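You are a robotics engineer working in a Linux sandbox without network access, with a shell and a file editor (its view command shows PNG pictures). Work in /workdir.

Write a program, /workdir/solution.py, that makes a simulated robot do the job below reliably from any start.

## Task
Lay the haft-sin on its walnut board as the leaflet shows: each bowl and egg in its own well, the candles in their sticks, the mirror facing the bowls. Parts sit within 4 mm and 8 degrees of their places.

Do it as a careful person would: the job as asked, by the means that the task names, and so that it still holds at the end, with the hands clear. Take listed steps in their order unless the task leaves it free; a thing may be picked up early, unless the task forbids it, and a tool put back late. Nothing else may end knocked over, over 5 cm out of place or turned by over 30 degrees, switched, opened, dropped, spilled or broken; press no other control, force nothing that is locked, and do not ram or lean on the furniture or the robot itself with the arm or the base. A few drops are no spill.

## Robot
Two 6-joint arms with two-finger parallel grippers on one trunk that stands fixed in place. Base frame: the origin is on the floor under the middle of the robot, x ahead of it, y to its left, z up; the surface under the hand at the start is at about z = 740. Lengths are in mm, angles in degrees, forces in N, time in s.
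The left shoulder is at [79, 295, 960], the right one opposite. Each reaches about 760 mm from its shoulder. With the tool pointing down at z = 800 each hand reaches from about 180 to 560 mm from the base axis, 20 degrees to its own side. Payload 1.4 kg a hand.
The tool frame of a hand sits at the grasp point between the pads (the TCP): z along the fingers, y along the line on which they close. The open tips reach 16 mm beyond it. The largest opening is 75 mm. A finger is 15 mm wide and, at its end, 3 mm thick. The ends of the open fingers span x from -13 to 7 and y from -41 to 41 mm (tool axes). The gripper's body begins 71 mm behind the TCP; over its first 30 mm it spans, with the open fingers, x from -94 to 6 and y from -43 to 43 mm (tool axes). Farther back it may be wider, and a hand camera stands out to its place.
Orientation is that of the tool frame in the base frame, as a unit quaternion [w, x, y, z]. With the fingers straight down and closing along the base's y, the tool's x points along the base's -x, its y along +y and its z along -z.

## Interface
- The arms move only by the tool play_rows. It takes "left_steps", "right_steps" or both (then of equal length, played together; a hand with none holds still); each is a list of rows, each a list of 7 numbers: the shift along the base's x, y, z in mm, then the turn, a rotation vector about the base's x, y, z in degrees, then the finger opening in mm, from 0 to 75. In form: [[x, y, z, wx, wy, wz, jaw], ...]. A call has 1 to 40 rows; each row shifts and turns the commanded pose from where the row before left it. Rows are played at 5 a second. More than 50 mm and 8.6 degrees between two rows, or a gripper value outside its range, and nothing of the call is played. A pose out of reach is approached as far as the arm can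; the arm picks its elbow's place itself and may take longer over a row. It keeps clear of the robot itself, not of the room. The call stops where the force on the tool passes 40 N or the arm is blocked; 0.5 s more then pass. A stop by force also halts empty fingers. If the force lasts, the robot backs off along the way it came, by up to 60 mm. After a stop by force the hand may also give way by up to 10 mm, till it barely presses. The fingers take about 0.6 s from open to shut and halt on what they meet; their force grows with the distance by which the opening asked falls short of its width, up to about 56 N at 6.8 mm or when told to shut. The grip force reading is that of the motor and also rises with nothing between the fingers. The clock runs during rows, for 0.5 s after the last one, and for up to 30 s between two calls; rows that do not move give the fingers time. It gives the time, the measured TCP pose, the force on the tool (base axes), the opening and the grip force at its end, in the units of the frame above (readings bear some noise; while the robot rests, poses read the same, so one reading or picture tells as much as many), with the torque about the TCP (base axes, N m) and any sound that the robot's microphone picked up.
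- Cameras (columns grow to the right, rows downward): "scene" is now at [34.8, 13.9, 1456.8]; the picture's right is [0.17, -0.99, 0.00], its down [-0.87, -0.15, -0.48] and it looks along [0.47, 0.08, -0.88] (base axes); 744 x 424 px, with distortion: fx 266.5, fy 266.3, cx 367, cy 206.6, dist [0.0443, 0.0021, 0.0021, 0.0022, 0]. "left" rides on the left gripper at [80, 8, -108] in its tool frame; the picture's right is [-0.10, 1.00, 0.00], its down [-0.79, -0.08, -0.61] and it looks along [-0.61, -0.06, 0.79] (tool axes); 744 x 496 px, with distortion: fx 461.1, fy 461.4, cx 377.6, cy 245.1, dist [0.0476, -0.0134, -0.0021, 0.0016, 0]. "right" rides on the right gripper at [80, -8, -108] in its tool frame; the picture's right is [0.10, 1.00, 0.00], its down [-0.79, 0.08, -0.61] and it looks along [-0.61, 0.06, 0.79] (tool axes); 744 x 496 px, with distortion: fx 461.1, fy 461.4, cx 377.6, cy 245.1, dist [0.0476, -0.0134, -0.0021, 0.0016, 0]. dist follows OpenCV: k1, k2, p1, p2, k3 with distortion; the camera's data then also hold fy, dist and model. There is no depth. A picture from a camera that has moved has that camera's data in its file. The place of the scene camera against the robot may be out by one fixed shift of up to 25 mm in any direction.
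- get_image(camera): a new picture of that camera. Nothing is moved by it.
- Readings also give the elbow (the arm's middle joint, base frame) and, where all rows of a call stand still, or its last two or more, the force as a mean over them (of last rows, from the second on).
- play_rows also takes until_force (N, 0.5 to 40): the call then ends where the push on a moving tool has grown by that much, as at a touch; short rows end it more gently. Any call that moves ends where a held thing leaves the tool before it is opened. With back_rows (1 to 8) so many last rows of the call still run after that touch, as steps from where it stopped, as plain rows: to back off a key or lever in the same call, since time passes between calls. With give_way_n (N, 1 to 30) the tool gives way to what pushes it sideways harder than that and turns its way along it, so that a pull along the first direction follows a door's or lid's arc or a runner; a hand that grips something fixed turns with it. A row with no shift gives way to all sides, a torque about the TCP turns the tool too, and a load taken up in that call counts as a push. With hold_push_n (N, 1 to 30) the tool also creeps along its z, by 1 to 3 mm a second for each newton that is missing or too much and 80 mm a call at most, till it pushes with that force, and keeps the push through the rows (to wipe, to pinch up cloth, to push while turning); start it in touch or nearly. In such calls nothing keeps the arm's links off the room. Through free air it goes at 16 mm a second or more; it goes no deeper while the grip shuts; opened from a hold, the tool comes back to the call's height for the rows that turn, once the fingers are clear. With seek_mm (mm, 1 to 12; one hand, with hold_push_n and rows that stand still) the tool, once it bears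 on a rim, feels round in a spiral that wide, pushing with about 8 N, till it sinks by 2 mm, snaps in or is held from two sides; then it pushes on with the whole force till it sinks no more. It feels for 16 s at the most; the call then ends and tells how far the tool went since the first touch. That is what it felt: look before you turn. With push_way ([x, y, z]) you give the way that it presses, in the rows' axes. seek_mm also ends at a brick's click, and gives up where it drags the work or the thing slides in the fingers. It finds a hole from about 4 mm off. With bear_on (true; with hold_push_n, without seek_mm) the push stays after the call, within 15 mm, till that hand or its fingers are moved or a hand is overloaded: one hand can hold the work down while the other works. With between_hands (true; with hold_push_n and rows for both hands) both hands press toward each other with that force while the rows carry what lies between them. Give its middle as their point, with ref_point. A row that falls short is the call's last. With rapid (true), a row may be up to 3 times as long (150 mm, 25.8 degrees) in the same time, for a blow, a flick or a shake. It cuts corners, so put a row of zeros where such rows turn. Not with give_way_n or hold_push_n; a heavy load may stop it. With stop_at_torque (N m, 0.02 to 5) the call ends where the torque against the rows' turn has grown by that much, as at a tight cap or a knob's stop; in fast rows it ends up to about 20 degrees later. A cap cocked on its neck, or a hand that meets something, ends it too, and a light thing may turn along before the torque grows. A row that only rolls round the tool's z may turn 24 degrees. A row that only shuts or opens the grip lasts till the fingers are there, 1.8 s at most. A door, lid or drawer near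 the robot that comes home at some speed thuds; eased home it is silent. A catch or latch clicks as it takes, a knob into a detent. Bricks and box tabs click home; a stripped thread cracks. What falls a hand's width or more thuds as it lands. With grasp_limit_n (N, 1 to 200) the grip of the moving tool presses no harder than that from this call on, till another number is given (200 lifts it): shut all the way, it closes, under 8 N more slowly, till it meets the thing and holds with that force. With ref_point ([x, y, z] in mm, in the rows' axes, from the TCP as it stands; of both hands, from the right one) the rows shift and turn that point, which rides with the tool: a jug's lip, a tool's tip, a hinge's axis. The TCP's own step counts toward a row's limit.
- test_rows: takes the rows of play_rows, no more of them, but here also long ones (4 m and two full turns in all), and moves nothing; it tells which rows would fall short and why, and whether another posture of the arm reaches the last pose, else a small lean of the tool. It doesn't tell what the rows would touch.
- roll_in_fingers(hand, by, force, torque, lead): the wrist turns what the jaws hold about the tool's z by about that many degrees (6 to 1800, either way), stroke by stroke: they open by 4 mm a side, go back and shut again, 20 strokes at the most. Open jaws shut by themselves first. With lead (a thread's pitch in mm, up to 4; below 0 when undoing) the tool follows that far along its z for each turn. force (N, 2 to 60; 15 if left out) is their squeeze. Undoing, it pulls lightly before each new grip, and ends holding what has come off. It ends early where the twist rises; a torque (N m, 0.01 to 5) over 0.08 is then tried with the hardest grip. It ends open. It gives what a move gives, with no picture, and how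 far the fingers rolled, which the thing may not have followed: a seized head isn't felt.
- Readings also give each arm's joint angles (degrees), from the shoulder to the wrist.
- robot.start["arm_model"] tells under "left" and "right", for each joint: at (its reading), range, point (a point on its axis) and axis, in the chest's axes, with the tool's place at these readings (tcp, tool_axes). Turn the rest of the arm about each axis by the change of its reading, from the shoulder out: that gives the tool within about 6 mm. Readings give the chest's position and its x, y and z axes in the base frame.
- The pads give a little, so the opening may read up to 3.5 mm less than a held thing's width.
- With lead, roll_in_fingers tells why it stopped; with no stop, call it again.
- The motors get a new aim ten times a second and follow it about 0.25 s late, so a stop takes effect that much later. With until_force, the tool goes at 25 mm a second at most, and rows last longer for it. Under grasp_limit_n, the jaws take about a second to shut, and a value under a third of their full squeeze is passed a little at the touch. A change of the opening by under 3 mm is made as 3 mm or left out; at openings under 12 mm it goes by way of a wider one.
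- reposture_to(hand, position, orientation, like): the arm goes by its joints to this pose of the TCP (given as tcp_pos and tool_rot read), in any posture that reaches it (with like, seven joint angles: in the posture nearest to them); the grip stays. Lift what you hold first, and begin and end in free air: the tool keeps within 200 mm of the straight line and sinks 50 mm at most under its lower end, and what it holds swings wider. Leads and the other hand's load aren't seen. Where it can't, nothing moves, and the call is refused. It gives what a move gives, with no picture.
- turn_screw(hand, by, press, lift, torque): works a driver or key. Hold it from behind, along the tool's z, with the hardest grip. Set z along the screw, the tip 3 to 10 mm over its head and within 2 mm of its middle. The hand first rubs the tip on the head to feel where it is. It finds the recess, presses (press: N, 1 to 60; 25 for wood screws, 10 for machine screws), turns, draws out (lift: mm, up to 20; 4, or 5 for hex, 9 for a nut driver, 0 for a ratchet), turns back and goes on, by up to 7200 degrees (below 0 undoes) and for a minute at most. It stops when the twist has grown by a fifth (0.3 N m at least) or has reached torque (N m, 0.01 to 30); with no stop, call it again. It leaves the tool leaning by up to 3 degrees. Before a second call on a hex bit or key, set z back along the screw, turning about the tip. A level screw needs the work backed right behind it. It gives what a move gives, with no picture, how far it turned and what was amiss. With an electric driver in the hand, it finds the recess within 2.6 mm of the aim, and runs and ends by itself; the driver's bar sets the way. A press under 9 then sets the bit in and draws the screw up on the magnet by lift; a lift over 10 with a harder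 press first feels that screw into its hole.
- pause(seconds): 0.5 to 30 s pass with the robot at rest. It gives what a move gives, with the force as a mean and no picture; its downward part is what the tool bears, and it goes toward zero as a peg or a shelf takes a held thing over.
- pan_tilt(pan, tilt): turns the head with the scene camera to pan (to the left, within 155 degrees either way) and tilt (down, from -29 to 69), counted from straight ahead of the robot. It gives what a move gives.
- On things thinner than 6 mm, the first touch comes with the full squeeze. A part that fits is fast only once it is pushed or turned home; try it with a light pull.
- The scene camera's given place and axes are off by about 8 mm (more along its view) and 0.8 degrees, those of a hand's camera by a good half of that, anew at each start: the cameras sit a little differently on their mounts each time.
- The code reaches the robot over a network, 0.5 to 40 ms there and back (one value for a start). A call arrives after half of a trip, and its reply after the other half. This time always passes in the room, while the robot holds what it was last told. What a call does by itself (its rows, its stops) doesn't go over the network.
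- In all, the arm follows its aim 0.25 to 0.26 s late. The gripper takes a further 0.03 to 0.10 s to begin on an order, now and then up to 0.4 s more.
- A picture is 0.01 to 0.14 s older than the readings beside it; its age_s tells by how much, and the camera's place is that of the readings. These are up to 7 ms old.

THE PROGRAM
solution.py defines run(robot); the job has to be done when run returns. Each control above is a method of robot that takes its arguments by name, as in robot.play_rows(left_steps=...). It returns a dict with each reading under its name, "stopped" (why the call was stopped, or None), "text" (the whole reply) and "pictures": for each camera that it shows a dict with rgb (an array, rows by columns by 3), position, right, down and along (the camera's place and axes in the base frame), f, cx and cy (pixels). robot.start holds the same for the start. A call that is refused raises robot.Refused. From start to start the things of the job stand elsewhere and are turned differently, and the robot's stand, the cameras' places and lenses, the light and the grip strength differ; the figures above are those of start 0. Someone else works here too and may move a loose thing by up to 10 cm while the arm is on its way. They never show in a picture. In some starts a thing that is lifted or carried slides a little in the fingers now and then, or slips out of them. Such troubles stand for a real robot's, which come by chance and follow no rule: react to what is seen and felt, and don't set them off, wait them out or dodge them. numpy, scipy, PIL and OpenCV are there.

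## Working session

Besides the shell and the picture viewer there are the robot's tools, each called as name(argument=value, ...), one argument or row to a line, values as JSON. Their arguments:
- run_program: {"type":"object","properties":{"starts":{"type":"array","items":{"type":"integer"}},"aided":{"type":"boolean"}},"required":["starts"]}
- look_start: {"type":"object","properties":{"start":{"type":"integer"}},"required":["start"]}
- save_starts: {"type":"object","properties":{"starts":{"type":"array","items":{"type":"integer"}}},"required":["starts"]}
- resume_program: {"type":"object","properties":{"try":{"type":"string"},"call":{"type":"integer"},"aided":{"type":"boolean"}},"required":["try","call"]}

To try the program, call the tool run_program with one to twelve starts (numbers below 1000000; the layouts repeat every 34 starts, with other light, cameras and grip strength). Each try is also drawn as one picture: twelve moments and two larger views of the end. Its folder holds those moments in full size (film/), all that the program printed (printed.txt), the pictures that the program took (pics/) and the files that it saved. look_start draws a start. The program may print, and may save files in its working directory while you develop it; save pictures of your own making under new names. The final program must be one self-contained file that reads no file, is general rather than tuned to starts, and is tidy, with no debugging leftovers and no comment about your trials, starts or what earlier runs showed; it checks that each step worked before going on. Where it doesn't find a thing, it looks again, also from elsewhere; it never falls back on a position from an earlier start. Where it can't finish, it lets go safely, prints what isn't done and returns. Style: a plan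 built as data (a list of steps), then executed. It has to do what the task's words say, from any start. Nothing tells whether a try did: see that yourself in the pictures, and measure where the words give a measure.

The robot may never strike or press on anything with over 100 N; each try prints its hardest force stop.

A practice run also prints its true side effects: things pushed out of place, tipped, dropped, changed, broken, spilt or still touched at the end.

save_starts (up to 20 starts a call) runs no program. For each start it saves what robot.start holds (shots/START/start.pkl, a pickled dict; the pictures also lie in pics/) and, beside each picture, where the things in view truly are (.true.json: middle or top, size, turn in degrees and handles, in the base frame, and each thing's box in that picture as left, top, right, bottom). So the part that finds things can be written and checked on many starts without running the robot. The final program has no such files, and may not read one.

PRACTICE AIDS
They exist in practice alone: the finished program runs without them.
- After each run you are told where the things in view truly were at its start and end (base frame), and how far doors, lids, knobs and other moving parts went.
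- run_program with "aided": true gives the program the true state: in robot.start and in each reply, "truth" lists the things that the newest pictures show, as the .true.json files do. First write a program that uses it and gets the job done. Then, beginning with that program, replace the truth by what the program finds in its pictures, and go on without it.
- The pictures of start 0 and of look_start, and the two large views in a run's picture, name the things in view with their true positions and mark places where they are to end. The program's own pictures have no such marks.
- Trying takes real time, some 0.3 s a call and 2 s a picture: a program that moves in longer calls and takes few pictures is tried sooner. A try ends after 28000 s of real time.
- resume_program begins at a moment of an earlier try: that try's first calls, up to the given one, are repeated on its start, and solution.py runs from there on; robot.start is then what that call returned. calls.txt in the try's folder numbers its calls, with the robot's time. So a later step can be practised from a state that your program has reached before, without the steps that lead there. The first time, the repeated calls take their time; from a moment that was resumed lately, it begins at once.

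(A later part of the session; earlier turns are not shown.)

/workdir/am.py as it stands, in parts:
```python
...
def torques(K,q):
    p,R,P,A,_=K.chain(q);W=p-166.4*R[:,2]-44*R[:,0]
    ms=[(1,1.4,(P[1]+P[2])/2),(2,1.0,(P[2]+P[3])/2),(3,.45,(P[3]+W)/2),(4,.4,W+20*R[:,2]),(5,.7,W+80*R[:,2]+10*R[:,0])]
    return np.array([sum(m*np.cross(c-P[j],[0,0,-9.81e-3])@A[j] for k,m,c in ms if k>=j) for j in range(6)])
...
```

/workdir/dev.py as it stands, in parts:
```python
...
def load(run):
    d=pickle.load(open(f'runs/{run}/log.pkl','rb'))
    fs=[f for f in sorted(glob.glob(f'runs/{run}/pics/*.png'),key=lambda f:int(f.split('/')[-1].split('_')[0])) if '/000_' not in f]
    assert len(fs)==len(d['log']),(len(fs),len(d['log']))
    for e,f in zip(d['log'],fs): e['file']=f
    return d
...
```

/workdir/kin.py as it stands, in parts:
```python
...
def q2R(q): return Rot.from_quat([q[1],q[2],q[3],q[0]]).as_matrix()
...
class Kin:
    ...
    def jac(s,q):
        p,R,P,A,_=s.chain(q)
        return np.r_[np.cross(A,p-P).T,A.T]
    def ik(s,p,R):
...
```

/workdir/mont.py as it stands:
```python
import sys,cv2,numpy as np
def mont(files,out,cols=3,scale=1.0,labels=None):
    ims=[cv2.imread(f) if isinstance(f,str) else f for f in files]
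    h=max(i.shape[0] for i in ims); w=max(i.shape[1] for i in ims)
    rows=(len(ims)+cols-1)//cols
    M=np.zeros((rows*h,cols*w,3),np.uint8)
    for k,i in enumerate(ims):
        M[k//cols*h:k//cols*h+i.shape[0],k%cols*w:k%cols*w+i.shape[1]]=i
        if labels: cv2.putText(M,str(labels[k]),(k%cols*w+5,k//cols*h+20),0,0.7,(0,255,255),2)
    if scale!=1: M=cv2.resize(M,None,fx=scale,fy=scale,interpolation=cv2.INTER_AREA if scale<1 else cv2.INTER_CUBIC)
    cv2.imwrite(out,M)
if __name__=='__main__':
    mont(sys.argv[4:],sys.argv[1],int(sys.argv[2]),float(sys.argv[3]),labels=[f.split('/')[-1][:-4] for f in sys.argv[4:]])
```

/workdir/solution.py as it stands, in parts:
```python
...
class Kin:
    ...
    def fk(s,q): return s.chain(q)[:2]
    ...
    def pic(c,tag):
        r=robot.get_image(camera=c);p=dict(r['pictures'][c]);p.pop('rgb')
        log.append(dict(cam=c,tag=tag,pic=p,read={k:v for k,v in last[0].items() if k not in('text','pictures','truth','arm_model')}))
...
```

```bash
cd /workdir; python3 - <<'E'
from am import *
for run,h in (('006_start0','left'),('006_start8','right'),('006_start33','left')):
    d=load(run)
    K=Kin(h);D=[e['read'] for e in d['log'] if e['cam']==h and e['tag']=='cal']
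    q=np.array([K.ik(np.array(r[h+'_tcp_pos']),q2R(r[h+'_tool_rot'])) for r in D]);qc=np.array([r['qc'] for r in D])
    J=np.array([K.jac(x)*np.array([1e-3]*3+[1]*3)[:,None] for x in q])
    F=np.array([r.get(h+'_mean force',r[h+'_wrist_force']) for r in D]);M=np.array([r[h+'_moment'] for r in D])
    def f(x):
        tau=x[:6]*(q-qc)+x[6:12]*[1,1,1,1,0,0];o=[]
        for j,t,F_,M_ in zip(J,tau,F,M):
            o.append(np.linalg.lstsq(j[:3].T,t,rcond=None)[0]-F_)
        return np.r_[np.ravel(o),x[6:]*.5]
    o=least_squares(f,np.r_[80,80,80,10,10,10,np.zeros(6)]);print(o.x,o.fun[:-6].reshape(-1,3).std(0),F.std(0))
    for k in range(6): print('  ',np.degrees(q-qc)[k],F[k],M[k])
E
```

```text
[  15.96    7.03   99.4     2.62   -3.09 -108.74    0.      0.55   -0.63    0.8     0.      0.  ] [1.44 0.9  0.66] [3.58 2.32 1.18]
   [-0.16 -1.48  1.28  1.17 -0.9   0.91] [-2.18  3.01 -0.75] [0.01 0.09 0.03]
   [ 0.72  1.23 -0.59  1.04  1.1  -0.72] [ 3.29 -1.8   0.37] [ 0.06  0.04 -0.03]
   [-0.3   1.52  1.44 -1.2  -1.01 -1.02] [ 0.18  0.54 -2.27] [-0.09 -0.04 -0.02]
   [ 0.69 -1.27  1.24 -0.85  1.17  0.83] [-4.65  0.95 -2.01] [ 0.03 -0.07  0.07]
   [ 0.61  1.91 -1.09  1.34 -0.98 -0.74] [ 4.37 -2.1   0.28] [ 0.    0.06 -0.04]
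   [ 0.68  1.67 -0.87 -1.13 -0.49 -0.77] [ 3.57 -1.49  0.21] [-0.05 -0.05 -0.06]
[ 26.4   10.31 102.69  -1.8    0.89   7.01   0.01   0.23  -0.03   0.24   0.     0.  ] [1.18 1.19 0.69] [3.02 2.86 1.21]
   [-0.23 -1.02  0.44 -0.79 -0.49 -0.53] [-2.8  -2.67 -1.89] [ 0.04 -0.05  0.04]
   [-0.7   1.71 -1.08  1.5  -0.49 -1.22] [3.03 2.02 1.47] [-0.09  0.05  0.06]
   [ 0.66 -1.57  0.8  -1.02 -0.65  1.11] [-5.09 -3.69 -1.02] [ 0.08 -0.01 -0.07]
   [-0.25  2.19 -1.08 -0.45  0.29  0.81] [3.4  4.32 0.94] [ 0.01 -0.02 -0.02]
   [ 0.38  2.08 -1.14  1.52  0.84 -1.07] [4.11 2.1  0.74] [-0.09  0.03  0.04]
   [-0.4  -2.09  1.98 -1.57 -1.03  0.84] [-4.14 -3.42 -1.38] [ 0.08 -0.04 -0.03]
[ 22.4   11.38 114.05   3.75  -3.02  75.14  -0.01  -0.35   0.14  -0.6    0.     0.  ] [1.31 1.01 0.71] [3.42 2.87 1.29]
   [-0.36 -1.1   0.46  1.29 -1.13 -0.99] [-1.31  1.71 -0.27] [ 0.03  0.1  -0.06]
   [ 0.4   1.65 -1.04 -1.19  0.96  0.65] [ 2.28 -2.45  1.11] [ 0.02 -0.09  0.05]
   [-0.34 -1.14  1.03 -1.31 -1.06  0.48] [-2.71  3.3  -0.56] [-0.08  0.02  0.03]
   [ 0.29  0.23  1.21  1.01  0.71 -0.92] [-2.35  1.11 -1.38] [ 0.09  0.   -0.03]
   [ 0.43  2.24 -1.04  1.43  1.11  0.76] [ 3.65 -3.39  0.15] [0.07 0.04 0.04]
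   [-0.38  1.42 -0.95 -1.17 -1.02 -0.78] [ 2.33 -1.04  0.63] [-0.04 -0.01 -0.06]
```

```bash
mkdir -p /workdir/src; cd /workdir; cat > src/a_geometry.py <<'E'
import cv2
import numpy as np
from scipy.ndimage import gaussian_filter1d, map_coordinates
from scipy.spatial.transform import Rotation

# ---------------------------------------------------------------- geometry

DEG = np.pi / 180
UP = np.array([0.0, 0.0, 1.0])
TABLE_Z, TRAY_Z, BOARD_Z = 740.0, 744.0, 762.0


class Trouble(Exception):
    """A step did not work as planned."""


def norm(v, **kw):
    return np.linalg.norm(v, **kw)


def unit(v):
    return v / np.maximum(norm(v, axis=-1, keepdims=True), 1e-9)


def skew(v):
    return np.array([[0, -v[2], v[1]], [v[2], 0, -v[0]], [-v[1], v[0], 0.0]])


def turn(v):
    """Rotation matrix of a rotation vector (radians)."""
    angle, k = norm(v), skew(v)
    if angle < 1e-9:
        return np.eye(3) + k
    return np.eye(3) + np.sin(angle) / angle * k + (1 - np.cos(angle)) / angle ** 2 * k @ k


def wrap(angle, period=2 * np.pi):
    return (angle + period / 2) % period - period / 2


class Pose:
    """A rigid placement: rotation R and position p."""

    def __init__(self, p=(0, 0, 0), R=None):
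        self.p = np.array(p, float)
        self.R = np.eye(3) if R is None else np.array(R, float)

    @staticmethod
    def upright(p, yaw=0.0):
        return Pose(p, turn(UP * yaw))

    def __matmul__(self, other):
        return Pose(self.R @ other.p + self.p, self.R @ other.R)

    def __call__(self, points):
        return np.asarray(points, float) @ self.R.T + self.p

    def __sub__(self, other):
        """Shift and rotation vector that lead from other to self."""
        return np.r_[self.p - other.p, Rotation.from_matrix(self.R @ other.R.T).as_rotvec()]

    def inv(self):
        return Pose(-self.R.T @ self.p, self.R.T)

    def local(self, points):
        return (np.asarray(points, float) - self.p) @ self.R

    def moved(self, step):
        """Shifted by step[:3] and turned about its own origin by step[3:]."""
        return Pose(self.p + step[:3], turn(step[3:]) @ self.R if len(step) > 3 else self.R)

    def raised(self, height):
        return Pose(self.p + UP * height, self.R)

    @property
    def yaw(self):
        return np.arctan2(self.R[1, 0], self.R[0, 0])

    @property
    def tilt(self):
        return np.arccos(np.clip(self.R[2, 2], -1, 1))


def tool_axes(pitch, heading):
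    """Tool axes with level jaws; the fingers point down, swung by pitch toward heading."""
    pitch, heading = np.broadcast_arrays(pitch, heading)
    ahead = np.stack([np.cos(heading), np.sin(heading), 0 * heading], -1)
    s, c = np.sin(pitch)[..., None], np.cos(pitch)[..., None]
    x, z = -c * ahead - s * UP, s * ahead - c * UP
    return np.stack([x, np.cross(z, x), z], -1)


def spread(shift, angle):
    """Covariance of a pose that is uncertain by so many mm and degrees."""
    return np.diag(np.r_[np.ones(3) * shift, np.ones(3) * angle * DEG] ** 2)


E
cat > src/b_arm.py <<'E'
# ---------------------------------------------------------------- the arms

JOINT_LOW = np.array([-148, -88, 30, -88, 2, -118]) * DEG
JOINT_HIGH = np.array([173, 118, 175, 88, 178, 118]) * DEG
UPPER_ARM, FOREARM, FOREARM_RISE, WRIST_LINK, HAND_LENGTH, HAND_OFFSET = 264, 245, 60, 74, 166.4, 44
FRICTION_LEAD = np.array([0.42, 0.7, 1.1, 1.15, 0.95, 0.85]) * DEG
OPEN = 75.0

# Unknowns of an arm's calibration, with their likely values and spreads.
ZERO, SAG, PLAY, CAMERA, MOUNT = slice(0, 6), slice(6, 12), slice(12, 18), slice(18, 24), slice(24, 30)
CAL_MEAN = np.r_[np.zeros(6), np.array([0, .05, .2, .2, .2, 0]) * DEG,
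                 np.array([-.2, -.07, -.02, -.04, -.12, -.08]) * DEG, np.zeros(12)]
CAL_SPREAD = np.r_[np.full(6, 2.2 * DEG), np.array([.01, .06, .15, .3, .3, .01]) * DEG, np.full(6, .05 * DEG),
                   np.full(3, 5.0), np.full(3, .5 * DEG), [12, 8, 5], np.array([.4, .9, .1]) * DEG]


class Arm:
    """Kinematics, calibration and friction-compensated motion of one arm."""

    def __init__(self, robot, name):
        self.robot, self.name = robot, name
        self.side = g = 1 if name == "left" else -1
        start = robot.start
        self.root = np.round(np.add(start["chest position"], start["arm_model"][name]["point"][0] * np.array([1, 1, 0])))
        wrist = UPPER_ARM + FOREARM + WRIST_LINK
        self.points = self.root + np.array([[0, 0, 0], [20, 0, 0], [20, 0, UPPER_ARM],
                                            [20 - FOREARM_RISE, 0, UPPER_ARM + FOREARM],
                                            [20 - FOREARM_RISE, 0, wrist], [20 - FOREARM_RISE, 0, wrist]])
        self.axes = np.array([[0, 0, -g], [0, 1, 0], [0, 1, 0], [0, 1, 0], [-g, 0, 0], [0, 1, 0]], float)
        self.tool = Pose(self.points[5] + [HAND_OFFSET, -g * HAND_LENGTH, 0], [[1, 0, 0], [0, 0, -g], [0, g, 0]])
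        self.cal = CAL_MEAN.copy()
        self.cal_cov = np.diag(CAL_SPREAD ** 2)
        self.lean = np.zeros(6)
        self.extra_lead = np.zeros((2, 6))
        self.jaw = OPEN
        self.q = None
        self.read(start)
        self.command = self.q.copy()
        self.camera_design = self.chain(self.q)[0].inv() @ stated_pose(start["pictures"][name])

    def chain(self, q):
        """Tool pose, joint points and joint axes at these joint angles."""
        link, points, axes = Pose(), [], []
        for point, axis, angle in zip(self.points, self.axes, q):
            points.append(link(point))
            axes.append(link.R @ axis)
            rotation = turn(axis * angle)
            link = link @ Pose(point - rotation @ point, rotation)
        return link @ self.tool, np.array(points), np.array(axes)

    def jacobian(self, q, point=None):
        tool, points, axes = self.chain(q)
        return np.r_[np.cross(axes, (tool.p if point is None else point) - points).T, axes.T]

    def link_angles(self, p, R):
        """Inverse kinematics for one or many tool poses; NaN where out of reach."""
        x, y, z = R[..., 0], R[..., 1], R[..., 2]
        w = p - HAND_LENGTH * z - HAND_OFFSET * x - self.root
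        swing = np.arctan2(w[..., 1], w[..., 0])
        out = np.stack([np.cos(swing), np.sin(swing), 0 * swing], -1)
        pitch = np.arctan2((z * out).sum(-1), z[..., 2]) % (2 * np.pi)
        r = np.hypot(w[..., 0], w[..., 1]) - 20 - WRIST_LINK * np.sin(pitch)
        h = w[..., 2] - WRIST_LINK * np.cos(pitch)
        fore = np.hypot(FOREARM, FOREARM_RISE)
        c = (r * r + h * h - UPPER_ARM ** 2 - fore ** 2) / (2 * UPPER_ARM * fore)
        bend = np.arccos(np.where(np.abs(c) <= 1, c, np.nan))
        shoulder = np.arctan2(r, h) - np.arctan2(fore * np.sin(bend), UPPER_ARM + fore * c)
        elbow = bend + np.arctan2(FOREARM_RISE, FOREARM)
        across = np.arccos(np.clip(-self.side * (z * np.cross(UP, out)).sum(-1), -1, 1))
        u = np.cos(pitch)[..., None] * out - np.sin(pitch)[..., None] * UP
        roll = np.arctan2(self.side * (u * y).sum(-1), (u * x).sum(-1))
        return np.stack([-self.side * swing, shoulder, elbow, pitch - shoulder - elbow, across, roll], -1)

    def weight_torques(self, q):
        """Rough torques of the arm's own weight on its joints (N m)."""
        s1, s2, s3 = np.moveaxis(np.sin(np.cumsum(q[..., 1:4], -1) - np.array([0, .24, 0])), -1, 0)
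        wrist = 0.25 * s3 * (4 + 2.6 * np.sin(q[..., 4]))
        elbow = wrist + 5.1 * s2
        sideways = 0.63 * np.cos(q[..., 4]) * -np.cos(q[..., 1:4].sum(-1))
        return np.stack([0 * s1, elbow + 8.4 * s1, elbow, wrist, sideways, 0 * s1], -1)

    def link_errors(self, q, lean):
        return self.cal[ZERO] + self.cal[SAG] * self.weight_torques(q) + self.cal[PLAY] * lean

    @property
    def mount(self):
        rotation = turn(self.cal[MOUNT][3:])
        return Pose(self.root - rotation @ self.root + self.cal[MOUNT][:3], rotation)

    @property
    def camera_mount(self):
        return self.camera_design.moved(self.cal[CAMERA])

    def pose(self, q=None, lean=None):
        """Where the tool truly is at these motor angles."""
        q = self.q if q is None else q
        return self.mount @ self.chain(q + self.link_errors(q, self.lean if lean is None else lean))[0]

    def camera(self, q, lean):
        """True pose of the hand camera and its derivative by the calibration."""
        mount = self.mount
        tool, points, axes = self.chain(q + self.link_errors(q, lean))
        tool, points, axes = mount @ tool, mount(points), axes @ mount.R.T
        camera = tool @ self.camera_mount
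        joints = np.r_[np.cross(axes, camera.p - points).T, axes.T]
        by_mount = np.eye(6)
        by_mount[:3, 3:] = -skew(camera.p - self.root)
        return camera, np.c_[joints, joints * self.weight_torques(q), joints * lean,
                             np.kron(np.eye(2), tool.R), by_mount]

    def solve(self, p, R, lean=0.0):
        """Motor angles that truly bring the tool to one or many poses."""
        mount = self.mount
        links = self.link_angles(mount.local(p), mount.R.T @ R)
        return links - self.link_errors(links - self.cal[ZERO], lean)

    @staticmethod
    def room(q):
        """Least distance of the joints from their limits (degrees); negative where out of reach."""
        return np.nan_to_num(np.minimum(q - JOINT_LOW, JOINT_HIGH - q).min(-1) / DEG, nan=-99.0)

    def read(self, reply):
        """Take in a reply: joint angles (refined by the tool's position), opening and force."""
        q = np.delete(reply[self.name + "_joint angles"], 2) * DEG
        slope = self.jacobian(q)[:3]
        miss = reply[self.name + "_tcp_pos"] - self.chain(q)[0].p
        q = q + slope.T @ np.linalg.solve(slope @ slope.T + np.eye(3) * (0.08 / (0.04 * DEG)) ** 2, miss)
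        if self.q is not None:
            self.lean = np.clip(self.lean + (q - self.q) / (0.2 * DEG), -1, 1)
        self.q = q
        self.width = reply[self.name + "_gripper_width"]
        self.force = np.array(reply.get(self.name + "_mean force", reply[self.name + "_wrist_force"]))

    def lead(self, q, way):
        """How far the command must run ahead of each joint to move it that way against friction."""
        size = FRICTION_LEAD + np.array([0, .11 * DEG, 0, 0, 0, 0]) * np.abs(self.weight_torques(q))
        return way * (size + np.where(way > 0, self.extra_lead[0], self.extra_lead[1]))

    def play(self, commands, jaw=None, rest=1, **options):
        """Send joint commands, one a row, as the tool steps that bring them about."""
        self.jaw = self.jaw if jaw is None else float(np.clip(jaw, 0, OPEN))
        rows, aims = [], []
        q, at = self.command, self.chain(self.command)[0]
        for goal in list(commands) + [commands[-1] if len(commands) else q] * rest:
            goal = np.clip(goal, JOINT_LOW - np.array([-1, -1, 5, -1, -1, -1]) * DEG, JOINT_HIGH - DEG)
            step = self.chain(goal)[0] - at
            count = int(max(norm(step[:3]) / 44, norm(step[3:]) / (7.5 * DEG))) + 1
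            for aim in np.linspace(q, goal, count + 1)[1:]:
                pose = self.chain(aim)[0]
                step, at = pose - at, pose
                rows.append([float(v) for v in np.r_[step[:3], step[3:] / DEG, self.jaw]])
                aims.append(aim)
            q = goal
        for first in range(0, len(rows), 40):
            reply = self.robot.play_rows(**{self.name + "_steps": rows[first:first + 40]}, **options)
            self.read(reply)
            self.command = aims[first:first + 40][-1]
            if reply["stopped"]:
                self.command = self.q.copy()
                raise Trouble(f"the {self.name} arm was stopped: {reply['stopped']}")
        return reply

    def follow(self, path, speed=200.0, jaw=None, rest=1):
        """Move along motor angles at about this speed (mm/s), easing in and out."""
        path = np.array([self.q] + list(path))
        tips = np.array([self.chain(q)[0].p for q in path])
        legs = np.maximum(norm(np.diff(tips, axis=0), axis=1), 200 * np.abs(np.diff(path, axis=0)).max(1)) + 1e-6
        along = np.r_[0, np.cumsum(legs)]
        marks = [0.0]
        while marks[-1] < along[-1]:
            ease = 3 + 0.6 * min(marks[-1] + 6, along[-1] - marks[-1])
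            marks.append(min(along[-1], marks[-1] + min(0.2 * speed, ease)))
        stops = np.array([np.interp(marks, along, column) for column in path.T]).T
        commands, held, way = [], self.q, np.zeros(6)
        for q in stops[1:]:
            moving = np.abs(q - held) > 0.06 * DEG
            way, held = np.where(moving, np.sign(q - held), way), np.where(moving, q, held)
            commands.append(q + self.lead(q, way))
        before = self.q
        reply = self.play(commands, jaw, rest)
        self.learn_friction(before, way, 0.3)
        return reply

    def learn_friction(self, before, way, gain):
        """Joints that have just slid show how much lead they need."""
        slid = (self.q - before) * way > 0.08 * DEG
        miss = np.clip((self.command - self.q - self.lead(self.q, way)) * way, -DEG, DEG) * gain
        self.extra_lead += miss * slid * np.array([way > 0, way < 0])
        self.extra_lead = np.clip(self.extra_lead, -0.8 * DEG, 1.2 * DEG)

    def nudge(self, change, rows=1, rest=1):
        """Move the joints by small angles, taking up each joint's friction first."""
        way = np.sign(change) * (np.abs(change) > 0.03 * DEG)
        ahead = self.command - self.q
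        needed = self.lead(self.q, way)
        taut = ahead * way > 0.75 * needed * way
        ahead = np.where(way == 0, 0.8 * ahead, np.where(taut, ahead, 0.95 * needed))
        before = self.q
        self.play([self.q + ahead + change * (way != 0) * k / rows for k in range(1, rows + 1)], rest=rest)
        self.learn_friction(before, way, 0.5)

    def correction(self, goal, held, lever, height_weight=1.0):
        """Joint changes that bring the carried frame `held` to `goal`; an angle counts as at this lever (mm)."""
        now = self.pose() @ held
        weight = np.r_[1, 1, height_weight, np.full(3, lever)]
        slope = self.jacobian(self.q + self.cal[ZERO], self.mount.local(now.p)) * weight[:, None]
        miss = (goal - now) * weight
        effort = np.diag(np.array([30, 60, 40, 12, 10, 3.0]) ** 2)
        change = np.linalg.solve(slope.T @ slope + effort, slope.T @ miss)
        slack = self.cal[PLAY] * (np.clip(self.lean + change / (0.2 * DEG), -1, 1) - self.lean)
        return change - slack, norm(miss)

    def settle(self, goal, held=Pose(), tolerance=0.7, lever=30.0, height_weight=0.5, tries=6):
        """Close the loop on the joint readings until the carried frame is at the goal."""
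        for _ in range(tries):
            change, miss = self.correction(goal, held, lever, height_weight)
            if miss < tolerance:
                break
            self.nudge(change, rows=1 + int(miss / 10))
        return self.correction(goal, held, lever, height_weight)[1]

    def line(self, goal, start=None):
        """Motor angles along a straight line of the tool."""
        start = start or self.pose()
        step = goal - start
        count = int(max(norm(step[:3]) / 12, norm(step[3:]) / (4 * DEG))) + 1
        poses = [start.moved(step * k / count) for k in range(1, count + 1)]
        return self.solve(np.array([t.p for t in poses]), np.array([t.R for t in poses]), self.lean)


def stated_pose(picture):
    u, _, v = np.linalg.svd(np.array([picture["right"], picture["down"], picture["along"]]).T)
    return Pose(picture["position"], u @ v)


E
cat > build.sh <<'E'
#!/bin/bash
# usage: build.sh file...   (concatenates the sources into solution.py)
cd /workdir; cat "$@" > solution.py; python3 -m py_compile solution.py && wc -l solution.py
E
chmod +x build.sh; cat src/a_geometry.py src/b_arm.py > core.py; python3 - <<'E'
from core import *
import pickle, am
np.set_printoptions(precision=2,suppress=True)
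class Rb: start=pickle.load(open('shots/0/start.pkl','rb'))
for h in ('left','right'):
    a=Arm(Rb,h);K=am.Kin(h);rng=np.random.default_rng(0)
    for i in range(3):
        q=a.q+rng.normal(size=6)*.3;t=a.chain(q)[0]
        print(t.p-K.fk(q)[0],np.abs(a.link_angles(t.p,t.R)-q).max(),a.weight_torques(q),am.torques(K,q))
    print(a.camera_design.p)
E
```

```text
[-0.  0.  0.] 1.1102230246251565e-15 [ 0.    6.03  4.82 -0.28  0.1   0.  ] [ 0.    5.95  4.74 -0.33  0.13 -0.01]
[-0.  0.  0.] 9.992007221626409e-16 [0.   9.41 5.61 0.52 0.12 0.  ] [ 0.    9.31  5.5   0.43  0.13 -0.02]
[-0. -0. -0.] 6.661338147750939e-16 [0.   6.39 5.39 1.02 0.08 0.  ] [ 0.    6.27  5.27  0.93  0.09 -0.02]
[  80.91    7.57 -108.49]
[-0. -0.  0.] 1.3322676295501878e-15 [ 0.    6.84  4.82 -0.28  0.11  0.  ] [ 0.    6.79  4.76 -0.31  0.16  0.  ]
[ 0.  0. -0.] 8.881784197001252e-16 [ 0.   10.12  5.61  0.51  0.12  0.  ] [ 0.   10.03  5.51  0.45  0.17 -0.02]
[ 0. -0.  0.] 2.636779683484747e-16 [0.   7.13 5.32 1.02 0.09 0.  ] [ 0.    7.02  5.21  0.94  0.12 -0.03]
[  79.84   -6.93 -107.4 ]
```

```bash
cd /workdir; cat > src/c_view.py <<'E'
# ---------------------------------------------------------------- pictures

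class View:
    """One picture with its lens, the camera's pose and that pose's covariance."""

    def __init__(self, picture, pose, cov):
        self.rgb = np.asarray(picture["rgb"])
        self.height, self.width = self.rgb.shape[:2]
        self.focal = np.array([picture["f"], picture.get("fy", picture["f"])])
        self.centre = np.array([picture["cx"], picture["cy"]])
        self.dist = picture.get("dist", np.zeros(5))
        self.pose, self.cov = pose, cov
        self.log = np.log(cv2.GaussianBlur(self.rgb.astype(np.float32), (0, 0), 0.6) + 25)
        self.fingers = np.zeros((self.height, self.width), np.uint8)

    def pixels(self, local):
        """Pixels of points given in the camera's frame."""
        depth = np.maximum(local[..., 2], 5.0)
        x, y = np.clip(local[..., 0] / depth, -1.8, 1.8), np.clip(local[..., 1] / depth, -1.8, 1.8)
        k1, k2, p1, p2, k3 = self.dist
        r2 = x * x + y * y
        radial = 1 + r2 * (k1 + np.minimum(r2, 2) * (k2 + r2 * k3))
        return np.stack([x * radial + 2 * p1 * x * y + p2 * (r2 + 2 * x * x),
                         y * radial + p1 * (r2 + 2 * y * y) + 2 * p2 * x * y], -1) * self.focal + self.centre

    def project(self, points):
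        return self.pixels(self.pose.local(points))

    def inside(self, uv, border=5):
        return ((uv >= border) & (uv < np.array([self.width, self.height]) - 1 - border)).all(-1)

    def at(self, image, uv):
        """Nearest-pixel values."""
        return image[np.clip(np.round(uv[..., 1]).astype(int), 0, self.height - 1),
                     np.clip(np.round(uv[..., 0]).astype(int), 0, self.width - 1)]

    def cover(self, hulls, grow=0):
        """Mask of the pixels that these convex point sets (base frame) take up."""
        mask = np.zeros((self.height, self.width), np.uint8)
        for hull in hulls:
            local = self.pose.local(hull)
            if (local[:, 2] > 10).sum() > 2:
                uv = np.round(self.pixels(local[local[:, 2] > 10])).astype(np.int32)
                cv2.fillConvexPoly(mask, cv2.convexHull(uv), 1)
        return cv2.dilate(mask, np.ones((2 * grow + 1, 2 * grow + 1), np.uint8))

    def edge_marks(self, frame, points, tangents, outward):
        """Pixels and outward normals of contour points of a frame given relative to the camera."""
        local = frame(points)
        uv = self.pixels(local)
        along = self.pixels(local + 0.1 * tangents @ frame.R.T) - uv
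        normal = unit(np.stack([along[:, 1], -along[:, 0]], -1))
        away = ((self.pixels(local + 0.1 * outward @ frame.R.T) - uv) * normal).sum(1)
        return uv, normal * np.where(away < 0, -1, 1)[:, None]

    def profiles(self, image, uv, normal, offsets):
        """Values of an image across the contour, averaged a little along it."""
        side = np.stack([normal[:, 1], -normal[:, 0]], -1)[:, None]
        grid = uv[:, None] + offsets[None, :, None] * normal[:, None]
        maps = [(grid + k * side).astype(np.float32) for k in (-1, 0, 1)]
        return sum(cv2.remap(image, m, None, cv2.INTER_LINEAR, borderMode=cv2.BORDER_REPLICATE) for m in maps) / 3


def peaks(response, offsets):
    """Strongest local maximum of each row: its offset and its height."""
    inner = response[:, 1:-1]
    inner = np.where((inner >= response[:, :-2]) & (inner >= response[:, 2:]), inner, -1e9)
    rows, best = np.arange(len(response)), inner.argmax(1) + 1
    a, b, c = response[rows, best - 1], response[rows, best], response[rows, best + 1]
    shift = np.clip(0.5 * (a - c) / np.minimum(a - 2 * b + c, -1e-9), -1, 1)
    return offsets[best] + shift * (offsets[1] - offsets[0]), inner.max(1)


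def adjust(pose, misses, prior, prior_cov, noise, width):
    """Robust Gauss-Newton fit of a pose to pixel misses, held by a prior. Also gives the data's information."""
    stiffness = np.linalg.inv(prior_cov)
    probes = np.diag([.01, .01, .01, 1e-4, 1e-4, 1e-4])
    for scale in (4 * width, 2 * width, width, width, width):
        miss = misses(pose)
        slope = np.array([(misses(pose.moved(d)) - miss) / d.sum() for d in probes]).T
        weighted = slope.T / (1 + (miss / scale) ** 2) / noise ** 2
        information = weighted @ slope
        pose = pose.moved(-np.linalg.solve(information + stiffness, weighted @ miss + stiffness @ (pose - prior)))
    return pose, information


# ---------------------------------------------------------------- the board

# Board frame: origin in the middle of its top, x toward the mirror, y to the left.
BOARD_HALF = np.array([115.0, 170.0])
WELLS = {"garlic": (-72, 120), "sumac": (-72, 40), "coins": (-72, -40), "senjed": (-72, -120),
         "apple": (4, 80), "sprouts": (4, 0), "samanu": (4, -80), "pink egg": (4, 143), "yellow egg": (4, -143),
         "left stick": (78, 112), "right stick": (78, -112)}


def board_marks():
    """Contour points on the brass rings, the labels and the rim: point, tangent, bright-to-dark way, is ring, group."""
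    groups = []
    angle = np.arange(32) * np.pi / 16
    radial = np.c_[np.cos(angle), np.sin(angle), 0 * angle]

    def side(centre, outward, half, count):
        tangent = np.cross(UP, outward)
        points = centre + np.linspace(-half, half, count)[:, None] * tangent
        return np.c_[points, np.tile(np.r_[tangent, outward, 0], (count, 1))]

    for name, (x, y) in WELLS.items():
        radius = 13.9 if "egg" in name else 21.37 if "stick" in name else 17.87
        groups.append(np.c_[[x, y, 0.45] + radius * radial, np.cross(UP, radial), radial, np.ones(32)])
        if radius == 17.87:
            centre = np.array([x - 32.05, y, 0])
            groups.append(np.vstack([side(centre + way * size, way, half, count) for way, size, half, count in (
                (radial[0], 5.8, 25, 10), (radial[16], 5.8, 25, 10), (radial[8], 28.27, 3, 4), (radial[24], 28.27, 3, 4))]))
    groups.append(np.vstack([side(radial[0] * 115, -radial[0], 160, 16), side(radial[8] * 170, -radial[8], 105, 12),
                             side(radial[24] * 170, -radial[24], 105, 12)]))
    marks = np.vstack(groups)
    return (marks[:, :3], marks[:, 3:6], marks[:, 6:9], marks[:, 9] > 0,
            np.concatenate([[k] * len(g) for k, g in enumerate(groups)]))


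MARKS = board_marks()


def match_board(view, camera, hidden, reach):
    """Match each ring and label within `reach` pixels: their middles on the board and in the picture."""
    points, tangents, outward, is_ring, group = MARKS
    smooth = cv2.GaussianBlur(view.log[..., 1], (0, 0), 1.5)
    gx, gy = (cv2.Sobel(smooth, cv2.CV_32F, *d) / 8 for d in ((1, 0), (0, 1)))
    maps = [gx, gy] + [cv2.Sobel(g, cv2.CV_32F, *d) / 8 for g, d in ((gx, (1, 0)), (gx, (0, 1)), (gy, (0, 1)))]
    pad = reach + 31
    maps = np.pad(np.stack(maps, -1) * (1 - hidden)[..., None], ((pad, pad), (pad, pad), (0, 0)))
    uv, normal = view.edge_marks(camera.inv(), points, tangents, outward)
    near, scores = view.inside(uv, -30), {}
    for k in range(group.max()):
        members = np.nonzero((group == k) & near)[0]
        if len(members) > 12:
            scores[k] = 0
            for i in members:
                (u, v), (x, y) = np.round(uv[i]).astype(int) + pad, normal[i]
                kernel = [0, 0, -50 * x * x, -100 * x * y, -50 * y * y] if is_ring[i] else [-10 * x, -10 * y, 0, 0, 0]
                window = maps[v - reach:v + reach + 1, u - reach:u + reach + 1]
                scores[k] = scores[k] + np.clip(window @ np.float32(kernel), -0.3, 1) / 30
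    middles, found = [], []
    if scores:
        total = cv2.GaussianBlur(sum(cv2.dilate(s, np.ones((13, 13))) for s in scores.values()), (0, 0), 3)
        shifts = np.moveaxis(np.mgrid[-reach:reach + 1, -reach:reach + 1][::-1], 0, -1).reshape(-1, 2)
        agreement = np.exp(-((shifts - shifts[total.argmax()]) ** 2).sum(1) / 650)
        for k, score in scores.items():
            best = (score.ravel() * agreement).argmax()
            if score.ravel()[best] > 0.3:
                middles.append(points[group == k].mean(0))
                found.append(view.pixels(camera.local(middles[-1])) + shifts[best])
    return np.array(middles), np.array(found)


def track_board(view, prior, prior_cov, hidden, reaches=()):
    """Camera pose in the board's frame from the board's edges, with its information; None if they don't fit."""
    points, tangents, outward, is_ring, _ = MARKS
    camera = prior
    for reach in reaches:
        middles, found = match_board(view, camera, hidden, reach)
        if len(middles) < 3:
            return None
        camera, _ = adjust(camera, lambda c: (view.pixels(c.local(middles)) - found).ravel(), prior, prior_cov, 2, 2)
    green = np.ascontiguousarray(view.log[..., 1])
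    for reach in (6, 3, 2):
        uv, normal = view.edge_marks(camera.inv(), points, tangents, outward)
        offsets = np.arange(-reach - 5, reach + 5.1, 0.5)
        profile = view.profiles(green, uv, normal, offsets)
        response = np.where(is_ring[:, None], -200 * gaussian_filter1d(profile, 2.4, order=2),
                            -33 * gaussian_filter1d(profile, 1.6, order=1))
        shift, strength = peaks(response[:, 9:-9], offsets[9:-9])
        visible = view.inside(uv, 6) & (view.at(hidden, uv) == 0)
        good = visible & (strength > 0.6)
        if good.sum() < 30:
            return None
        found = (uv + normal * shift[:, None])[good]

        def misses(c):
            return ((view.pixels(c.local(points[good])) - found) * normal[good]).sum(1)

        camera, information = adjust(camera, misses, prior, prior_cov, 1.0, 0.5)
    fitting = (np.abs(misses(camera)) < 0.8).sum()
    return (camera, information, fitting) if fitting > max(30, 0.45 * visible.sum()) else None


def calibrate(arm, sightings):
    """Fit the arm's calibration to sightings (motor angles, lean, camera pose, covariance) of its camera."""
    for _ in range(3 if len(sightings) < 12 else 1):
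        information = np.diag(CAL_SPREAD ** -2.0)
        pull = information @ (CAL_MEAN - arm.cal)
        for q, lean, seen, cov in sightings:
            camera, slope = arm.camera(q, lean)
            miss, weight = seen - camera, np.linalg.inv(cov + spread(0.35, 0.08))
            if len(sightings) >= 12:
                weight = weight / (1 + miss @ weight @ miss / 30)
            information = information + slope.T @ weight @ slope
            pull = pull + slope.T @ weight @ miss
        arm.cal_cov = np.linalg.inv(information)
        arm.cal = arm.cal + arm.cal_cov @ pull


E
cat > exp_common.py <<'E'
import pickle
np.set_printoptions(precision=2,suppress=True,linewidth=200)
class Exp:
    def __init__(s,robot):
        s.robot=robot;s.arms={h:Arm(robot,h) for h in('left','right')};s.log=[];s.sight={h:[] for h in s.arms}
        s.T={}
        for t in robot.start['truth']: s.T.setdefault(t['name'],[]).append(t)
        B=s.T['walnut haft-sin board'][0];s.board=Pose.upright(np.array(B['centre'])+[0,0,11],(B['yaw']+90)*DEG)
    def goto(s,h,p,pitch,head,speed=250,jaw=None,line=False):
        a=s.arms[h];t=Pose(p,tool_axes(pitch*DEG,head*DEG));q=a.solve(t.p,t.R)
        if a.room(q)<2: print('unreachable',h,p,pitch,head,np.degrees(q));return None
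        a.follow(a.line(t) if line else np.linspace(a.q,q,8)[1:],speed,jaw);return t
    def radial(s,h,p): d=np.array(p)-s.arms[h].root;return np.degrees(np.arctan2(d[1],d[0]))
    def park(s,h):
        g=s.arms[h].side;s.goto(h,[230,500*g,990],10,45*g)
    def look(s,h,tag,board=True):
        a=s.arms[h];pic=s.robot.get_image(camera=h)['pictures'][h]
        cam,S=a.camera(a.q,a.lean);cov=S@a.cal_cov@S.T+spread(.35,.08);v=View(pic,cam,cov)
        im=v.rgb;hid=cv2.dilate((cv2.morphologyEx((cv2.GaussianBlur(im,(0,0),1.5)[:,:,0]<np.percentile(im[:,:,0],55)*.55).astype(np.uint8),cv2.MORPH_OPEN,np.ones((13,13)))),np.ones((9,9)))
        o=None
        if board:
            Q=np.kron(np.eye(2),s.board.R)
            o=track_board(v,s.board.inv()@cam,Q.T@cov@Q*4,hid,(50,14) if len(s.sight[h])<4 else (14,))
        if o:
            seen=s.board@o[0];s.sight[h].append((a.q,a.lean,seen,Q@np.linalg.inv(o[1]+np.linalg.inv(spread(30,5)))@Q.T));calibrate(a,s.sight[h])
            d=seen-cam;print(h,tag,o[2],'pred err',d[:3],d[3:]/DEG);v.pose=seen
        s.log.append(dict(cam=h,tag=tag,pic={k:x for k,x in pic.items() if k!='rgb'},p=v.pose.p,R=v.pose.R,q=a.q,lean=a.lean,width=a.width,tracked=bool(o),all={k:(b.q,b.lean,b.width) for k,b in s.arms.items()}))
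        return v
    def calib(s,h):
        g=s.arms[h].side;B=s.board.p
        for dx,dy,z,pitch,dh in((-110,60,990,5,0),(-60,-60,900,25,-25),(-130,110,900,5,30),(-170,20,870,35,20),(-40,90,930,15,-45),(-90,0,850,20,0)):
            p=B+[dx,dy*g,z-B[2]]
            if s.goto(h,p,pitch,s.radial(h,p)*.6+dh*g*.6): s.look(h,'cal')
    def save(s): pickle.dump(dict(log=s.log,truth=s.robot.start['truth'],cal={h:a.cal for h,a in s.arms.items()},design={h:(a.camera_design.p,a.camera_design.R) for h,a in s.arms.items()}),open('log.pkl','wb'))
E
cat > exp1.py <<'E'
def run(robot):
    X=Exp(robot)
    try: body(X)
    finally: X.save()
def body(X):
    for h in X.arms: X.park(h)
    for h in X.arms:
        a=X.arms[h];g=a.side;X.calib(h);B=X.board.p
        rng=np.random.default_rng(1)
        for k in range(4):
            p=B+[rng.uniform(-80,20),rng.uniform(0,90)*g,90]
            t=X.goto(h,p+[0,0,40],25,X.radial(h,p)*.8);t=t.raised(-40);a.follow(a.line(t),80)
            o=[]
            for i in range(5):
                o.append(a.pose().p-t.p);ch,m=a.correction(t,Pose(),30,.5);a.nudge(ch)
            print('settle',*o)
            o=[]
            for i in range(5):
                t=t.raised(-4);ch,m=a.correction(t,Pose(),30,1);a.nudge(ch);o.append(a.pose().p-t.p)
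            print('descend',*o,a.extra_lead.ravel()/DEG)
            X.look(h,'cal')
        X.goto(h,B+[-100,60*g,200],20,0)
        names=['garlic bowl','oleaster bowl','apple bowl','pudding bowl','sumac bowl','coin bowl','sprout bowl'] if g>0 else ['pink painted egg ornament','yellow painted egg ornament','brass candlestick','red candle','brass mirror foot','arched mirror']
        for n in names:
            c=np.array(X.T[n][0]['centre'])
            for pitch,dh,dist,z in((5,0,20,875),(25,-45,70,875),(25,45,70,875)):
                hd=X.radial(h,c)+dh;p=c-dist*np.array([np.cos(hd*DEG),np.sin(hd*DEG),0]);p[2]=z+(10 if g<0 else -35)
                if X.goto(h,p,pitch,hd): X.look(h,n,g*(c[1]-B[1])<280 and dh*g<0)
        n=names[1] if g>0 else names[0];c=np.array(X.T[n][0]['centre'])
        for dy in(0,-90*g):
            X.goto(h,[c[0]-60,c[1]+dy,900],30,0)
            for pitch,z in((40,830),(45,800)):
                if X.goto(h,[c[0]-60,c[1]+dy,z],pitch,0,line=True): X.look(h,'low',False)
            X.goto(h,[c[0]-60,c[1]+dy,900],30,0,line=True)
        X.park(h)
    L,R=X.arms['left'],X.arms['right']
    X.goto('right',[330,-270,960],50,75)
    for hd in(0,-60,-110,60):
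        if X.goto('left',[380,60,900],0,hd): X.look('right','hand',False)
    X.goto('left',[380,60,900],0,-15,jaw=20);L.play([],rest=3);X.look('right','hand',False)
    X.park('right');X.park('left')
E
./build.sh src/a_geometry.py src/b_arm.py src/c_view.py exp_common.py exp1.py
```

```text
609 solution.py
```

run_program(
  starts=[33],
  aided=true,
)

```text
start 33: the program ran to its end; ended at 368 s after 242 calls; force stops 0; side effects: none; picture: runs/007_start33/film.png
truly, at the start (base frame, mm): walnut haft-sin board middle [415.0, -14.0, 751.0], turned -92.0 degrees; garlic bowl middle [338.0, 262.0, 772.0], turned -90.0 degrees; sumac bowl middle [420.0, 383.0, 764.0], turned -90.0 degrees; coin bowl middle [502.0, 262.0, 766.0], turned -90.0 degrees; oleaster bowl middle [338.0, 348.0, 768.0], turned -90.0 degrees; apple bowl middle [420.0, 227.0, 779.0], turned -90.0 degrees; sprout bowl middle [502.0, 348.0, 774.0], turned -90.0 degrees; pudding bowl middle [420.0, 305.0, 762.0], turned -90.0 degrees; pink painted egg ornament middle [337.0, -375.0, 776.0], turned -90.0 degrees; brass candlestick middle [415.0, -247.0, 778.0], turned -90.0 degrees; red candle middle [495.0, -245.0, 786.0], turned -90.0 degrees; yellow painted egg ornament middle [337.0, -275.0, 776.0], turned -90.0 degrees; brass candlestick middle [395.0, -400.0, 778.0], turned 21.0 degrees; red candle middle [495.0, -405.0, 786.0], turned -90.0 degrees; brass mirror foot middle [415.0, -325.0, 756.0], turned -90.0 degrees; arched mirror middle [508.0, -325.0, 801.0], turned -90.0 degrees
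truly, at the end (base frame, mm): walnut haft-sin board middle [415.0, -14.0, 751.0], turned -92.0 degrees; garlic bowl middle [338.0, 262.0, 772.0], turned -90.0 degrees; sumac bowl middle [420.0, 383.0, 764.0], turned -90.0 degrees; coin bowl middle [502.0, 262.0, 766.0], turned -90.0 degrees; oleaster bowl middle [338.0, 348.0, 768.0], turned -90.0 degrees; apple bowl middle [420.0, 227.0, 779.0], turned -90.0 degrees; sprout bowl middle [502.0, 348.0, 774.0], turned -90.0 degrees; pudding bowl middle [420.0, 305.0, 762.0], turned -90.0 degrees; pink painted egg ornament middle [337.0, -375.0, 776.0], turned -90.0 degrees; brass candlestick middle [415.0, -247.0, 778.0], turned -90.0 degrees; red candle middle [495.0, -245.0, 786.0], turned -90.0 degrees; yellow painted egg ornament middle [337.0, -275.0, 776.0], turned -90.0 degrees; brass candlestick middle [395.0, -400.0, 778.0], turned 21.0 degrees; red candle middle [495.0, -405.0, 786.0], turned -90.0 degrees; brass mirror foot middle [415.0, -325.0, 756.0], turned -90.0 degrees; arched mirror middle [508.0, -325.0, 801.0], turned -90.0 degrees
12 -0.04]
left coin bowl 202 pred err [ 0.38 -0.29 -0.04] [ 0.03 -0.05 -0.06]
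unreachable left [np.float64(278.0), np.float64(348.0), 800] 45 0 [-20.51 -10.87 173.82 -24.41  74.53 -15.01]
unreachable left [np.float64(278.0), np.float64(258.0), 800] 45 0 [ 15.33 -12.2  174.93 -25.07  99.3   11.15]
right cal 363 pred err [11.64 -6.73  6.97] [-3.26  0.14  3.64]
right cal 135 pred err [ 2.97 -1.68  0.08] [-0.14 -0.08  0.23]
right cal 363 pred err [ 2.64  2.13 -0.95] [-0.31  0.14 -0.05]
right cal 435 pred err [-0.15 -0.3   0.03] [-0.29  0.04  0.09]
right cal 316 pred err [0.39 0.82 0.3 ] [ 0.11  0.11 -0.04]
right cal 353 pred err [ 0.05 -0.22  0.17] [-0.08  0.05  0.03]
settle [-0.7  -0.22  0.21] [-0.07 -1.67 -0.93] [2.11 0.38 2.2 ] [-0.05  0.38  0.45] [-1.58 -1.1  -1.16]
descend [0.93 0.77 1.42] [-0.03 -0.15  0.2 ] [ 0.26  0.25 -0.17] [-0.17 -0.25  0.27] [-0.54 -0.3   0.36] [-0.13 -0.24 -0.31 -0.1  -0.36 -0.    0.08 -0.15 -0.09 -0.01 -0.25  0.02]
right cal 242 pred err [ 0.3   0.79 -0.1 ] [ 0.06 -0.    0.02]
settle [-0.35 -0.5   0.62] [-0.25 -0.14 -0.91] [-0.53  0.18 -0.05] [-0.53  0.12 -0.81] [-0.24  0.14  0.11]
descend [0.11 0.44 3.  ] [-0.71 -0.28 -0.3 ] [1.05 0.79 1.13] [-0.62 -0.44 -0.25] [-0.38 -0.24  0.19] [-0.06 -0.18 -0.25 -0.2  -0.32 -0.19 -0.04 -0.24 -0.13  0.16 -0.46 -0.  ]
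right cal 336 pred err [0.34 0.04 0.17] [0.02 0.05 0.08]
settle [-0.24  1.14  0.1 ] [-2.54 -1.05 -1.29] [ 0.24 -0.6  -0.32] [ 0.52 -0.29 -0.02] [0.57 0.16 0.25]
descend [0.08 0.28 1.42] [ 0.19  0.07 -0.85] [-0.85 -0.74  0.04] [-0.04 -0.07  0.31] [0.85 0.68 1.57] [-0.07 -0.37 -0.05 -0.3  -0.32 -0.26 -0.2  -0.44 -0.09  0.46 -0.27 -0.15]
right cal 277 pred err [0.05 0.25 0.02] [ 0.03  0.03 -0.07]
settle [ 0.07  0.57 -0.52] [ 0.34 -0.29  0.53] [1.63 0.42 0.23] [ 0.74  0.02 -0.03] [-0.36 -0.17 -0.05]
descend [-1.25 -0.78  0.1 ] [-0.95 -0.64 -0.36] [0.35 0.29 0.65] [0.16 0.11 0.28] [-0.31 -0.33 -0.49] [-0.18 -0.26 -0.31 -0.25 -0.55 -0.22 -0.07 -0.55 -0.06  0.05 -0.25 -0.16]
right cal 153 pred err [-0.42  0.16 -0.17] [ 0.08 -0.01 -0.07]
right yellow painted egg ornament 252 pred err [ 0.11  0.78 -0.81] [ 0.26 -0.04 -0.13]
right brass candlestick 293 pred err [-0.13  0.12 -0.34] [ 0.07  0.08 -0.13]
right red candle 270 pred err [-0.25 -0.26 -0.59] [-0.    0.17 -0.11]
unreachable right [np.float64(277.0), np.float64(-375.0), 800] 45 0 [-35.24 -18.   174.4  -19.88  65.76 -23.63]
unreachable right [np.float64(277.0), np.float64(-285.0), 800] 45 0 [  6.19 -29.21 179.87 -19.49  93.81   7.67]
```

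```bash
cd /workdir; cat > dv.py <<'E'
import sys,glob,pickle,json,os
from mont import mont
exec(''.join(open(f).read() for f in sorted(glob.glob('/workdir/src/*.py'))))
np.set_printoptions(precision=2,suppress=True,linewidth=200)
def load(run):
    d=pickle.load(open(f'runs/{run}/log.pkl','rb'))
    fs=[f for f in sorted(glob.glob(f'runs/{run}/pics/*.png'),key=lambda f:int(f.split('/')[-1].split('_')[0])) if '/000_' not in f]
    assert len(fs)==len(d['log']),(len(fs),len(d['log']))
    for e,f in zip(d['log'],fs): e['file']=f
    return d
def view(e): return View(dict(e['pic'],rgb=cv2.imread(e['file'])[:,:,::-1].copy()),Pose(e['p'],e['R']),spread(.4,.1))
E
python3 - <<'E'
from dv import *
d=load('007_start33');L=d['log']
print([(i,e['tag'][:8]) for i,e in enumerate(L)])
idx=[i for i,e in enumerate(L) if e['tag'] in('low','hand')]
mont([cv2.imread(L[i]['file'])[::-1,::-1] for i in idx],'v/m.png',3,.87,idx)
E
```

```text
[(0, 'cal'), (1, 'cal'), (2, 'cal'), (3, 'cal'), (4, 'cal'), (5, 'cal'), (6, 'cal'), (7, 'cal'), (8, 'cal'), (9, 'cal'), (10, 'garlic b'), (11, 'garlic b'), (12, 'garlic b'), (13, 'oleaster'), (14, 'oleaster'), (15, 'oleaster'), (16, 'apple bo'), (17, 'apple bo'), (18, 'apple bo'), (19, 'pudding '), (20, 'pudding '), (21, 'pudding '), (22, 'sumac bo'), (23, 'sumac bo'), (24, 'sumac bo'), (25, 'coin bow'), (26, 'coin bow'), (27, 'coin bow'), (28, 'sprout b'), (29, 'sprout b'), (30, 'sprout b'), (31, 'low'), (32, 'low'), (33, 'cal'), (34, 'cal'), (35, 'cal'), (36, 'cal'), (37, 'cal'), (38, 'cal'), (39, 'cal'), (40, 'cal'), (41, 'cal'), (42, 'cal'), (43, 'pink pai'), (44, 'pink pai'), (45, 'pink pai'), (46, 'yellow p'), (47, 'yellow p'), (48, 'yellow p'), (49, 'brass ca'), (50, 'brass ca'), (51, 'brass ca'), (52, 'red cand'), (53, 'red cand'), (54, 'red cand'),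 (55, 'brass mi'), (56, 'brass mi'), (57, 'brass mi'), (58, 'arched m'), (59, 'arched m'), (60, 'arched m'), (61, 'low'), (62, 'low'), (63, 'hand'), (64, 'hand'), (65, 'hand'), (66, 'hand'), (67, 'hand')]
```

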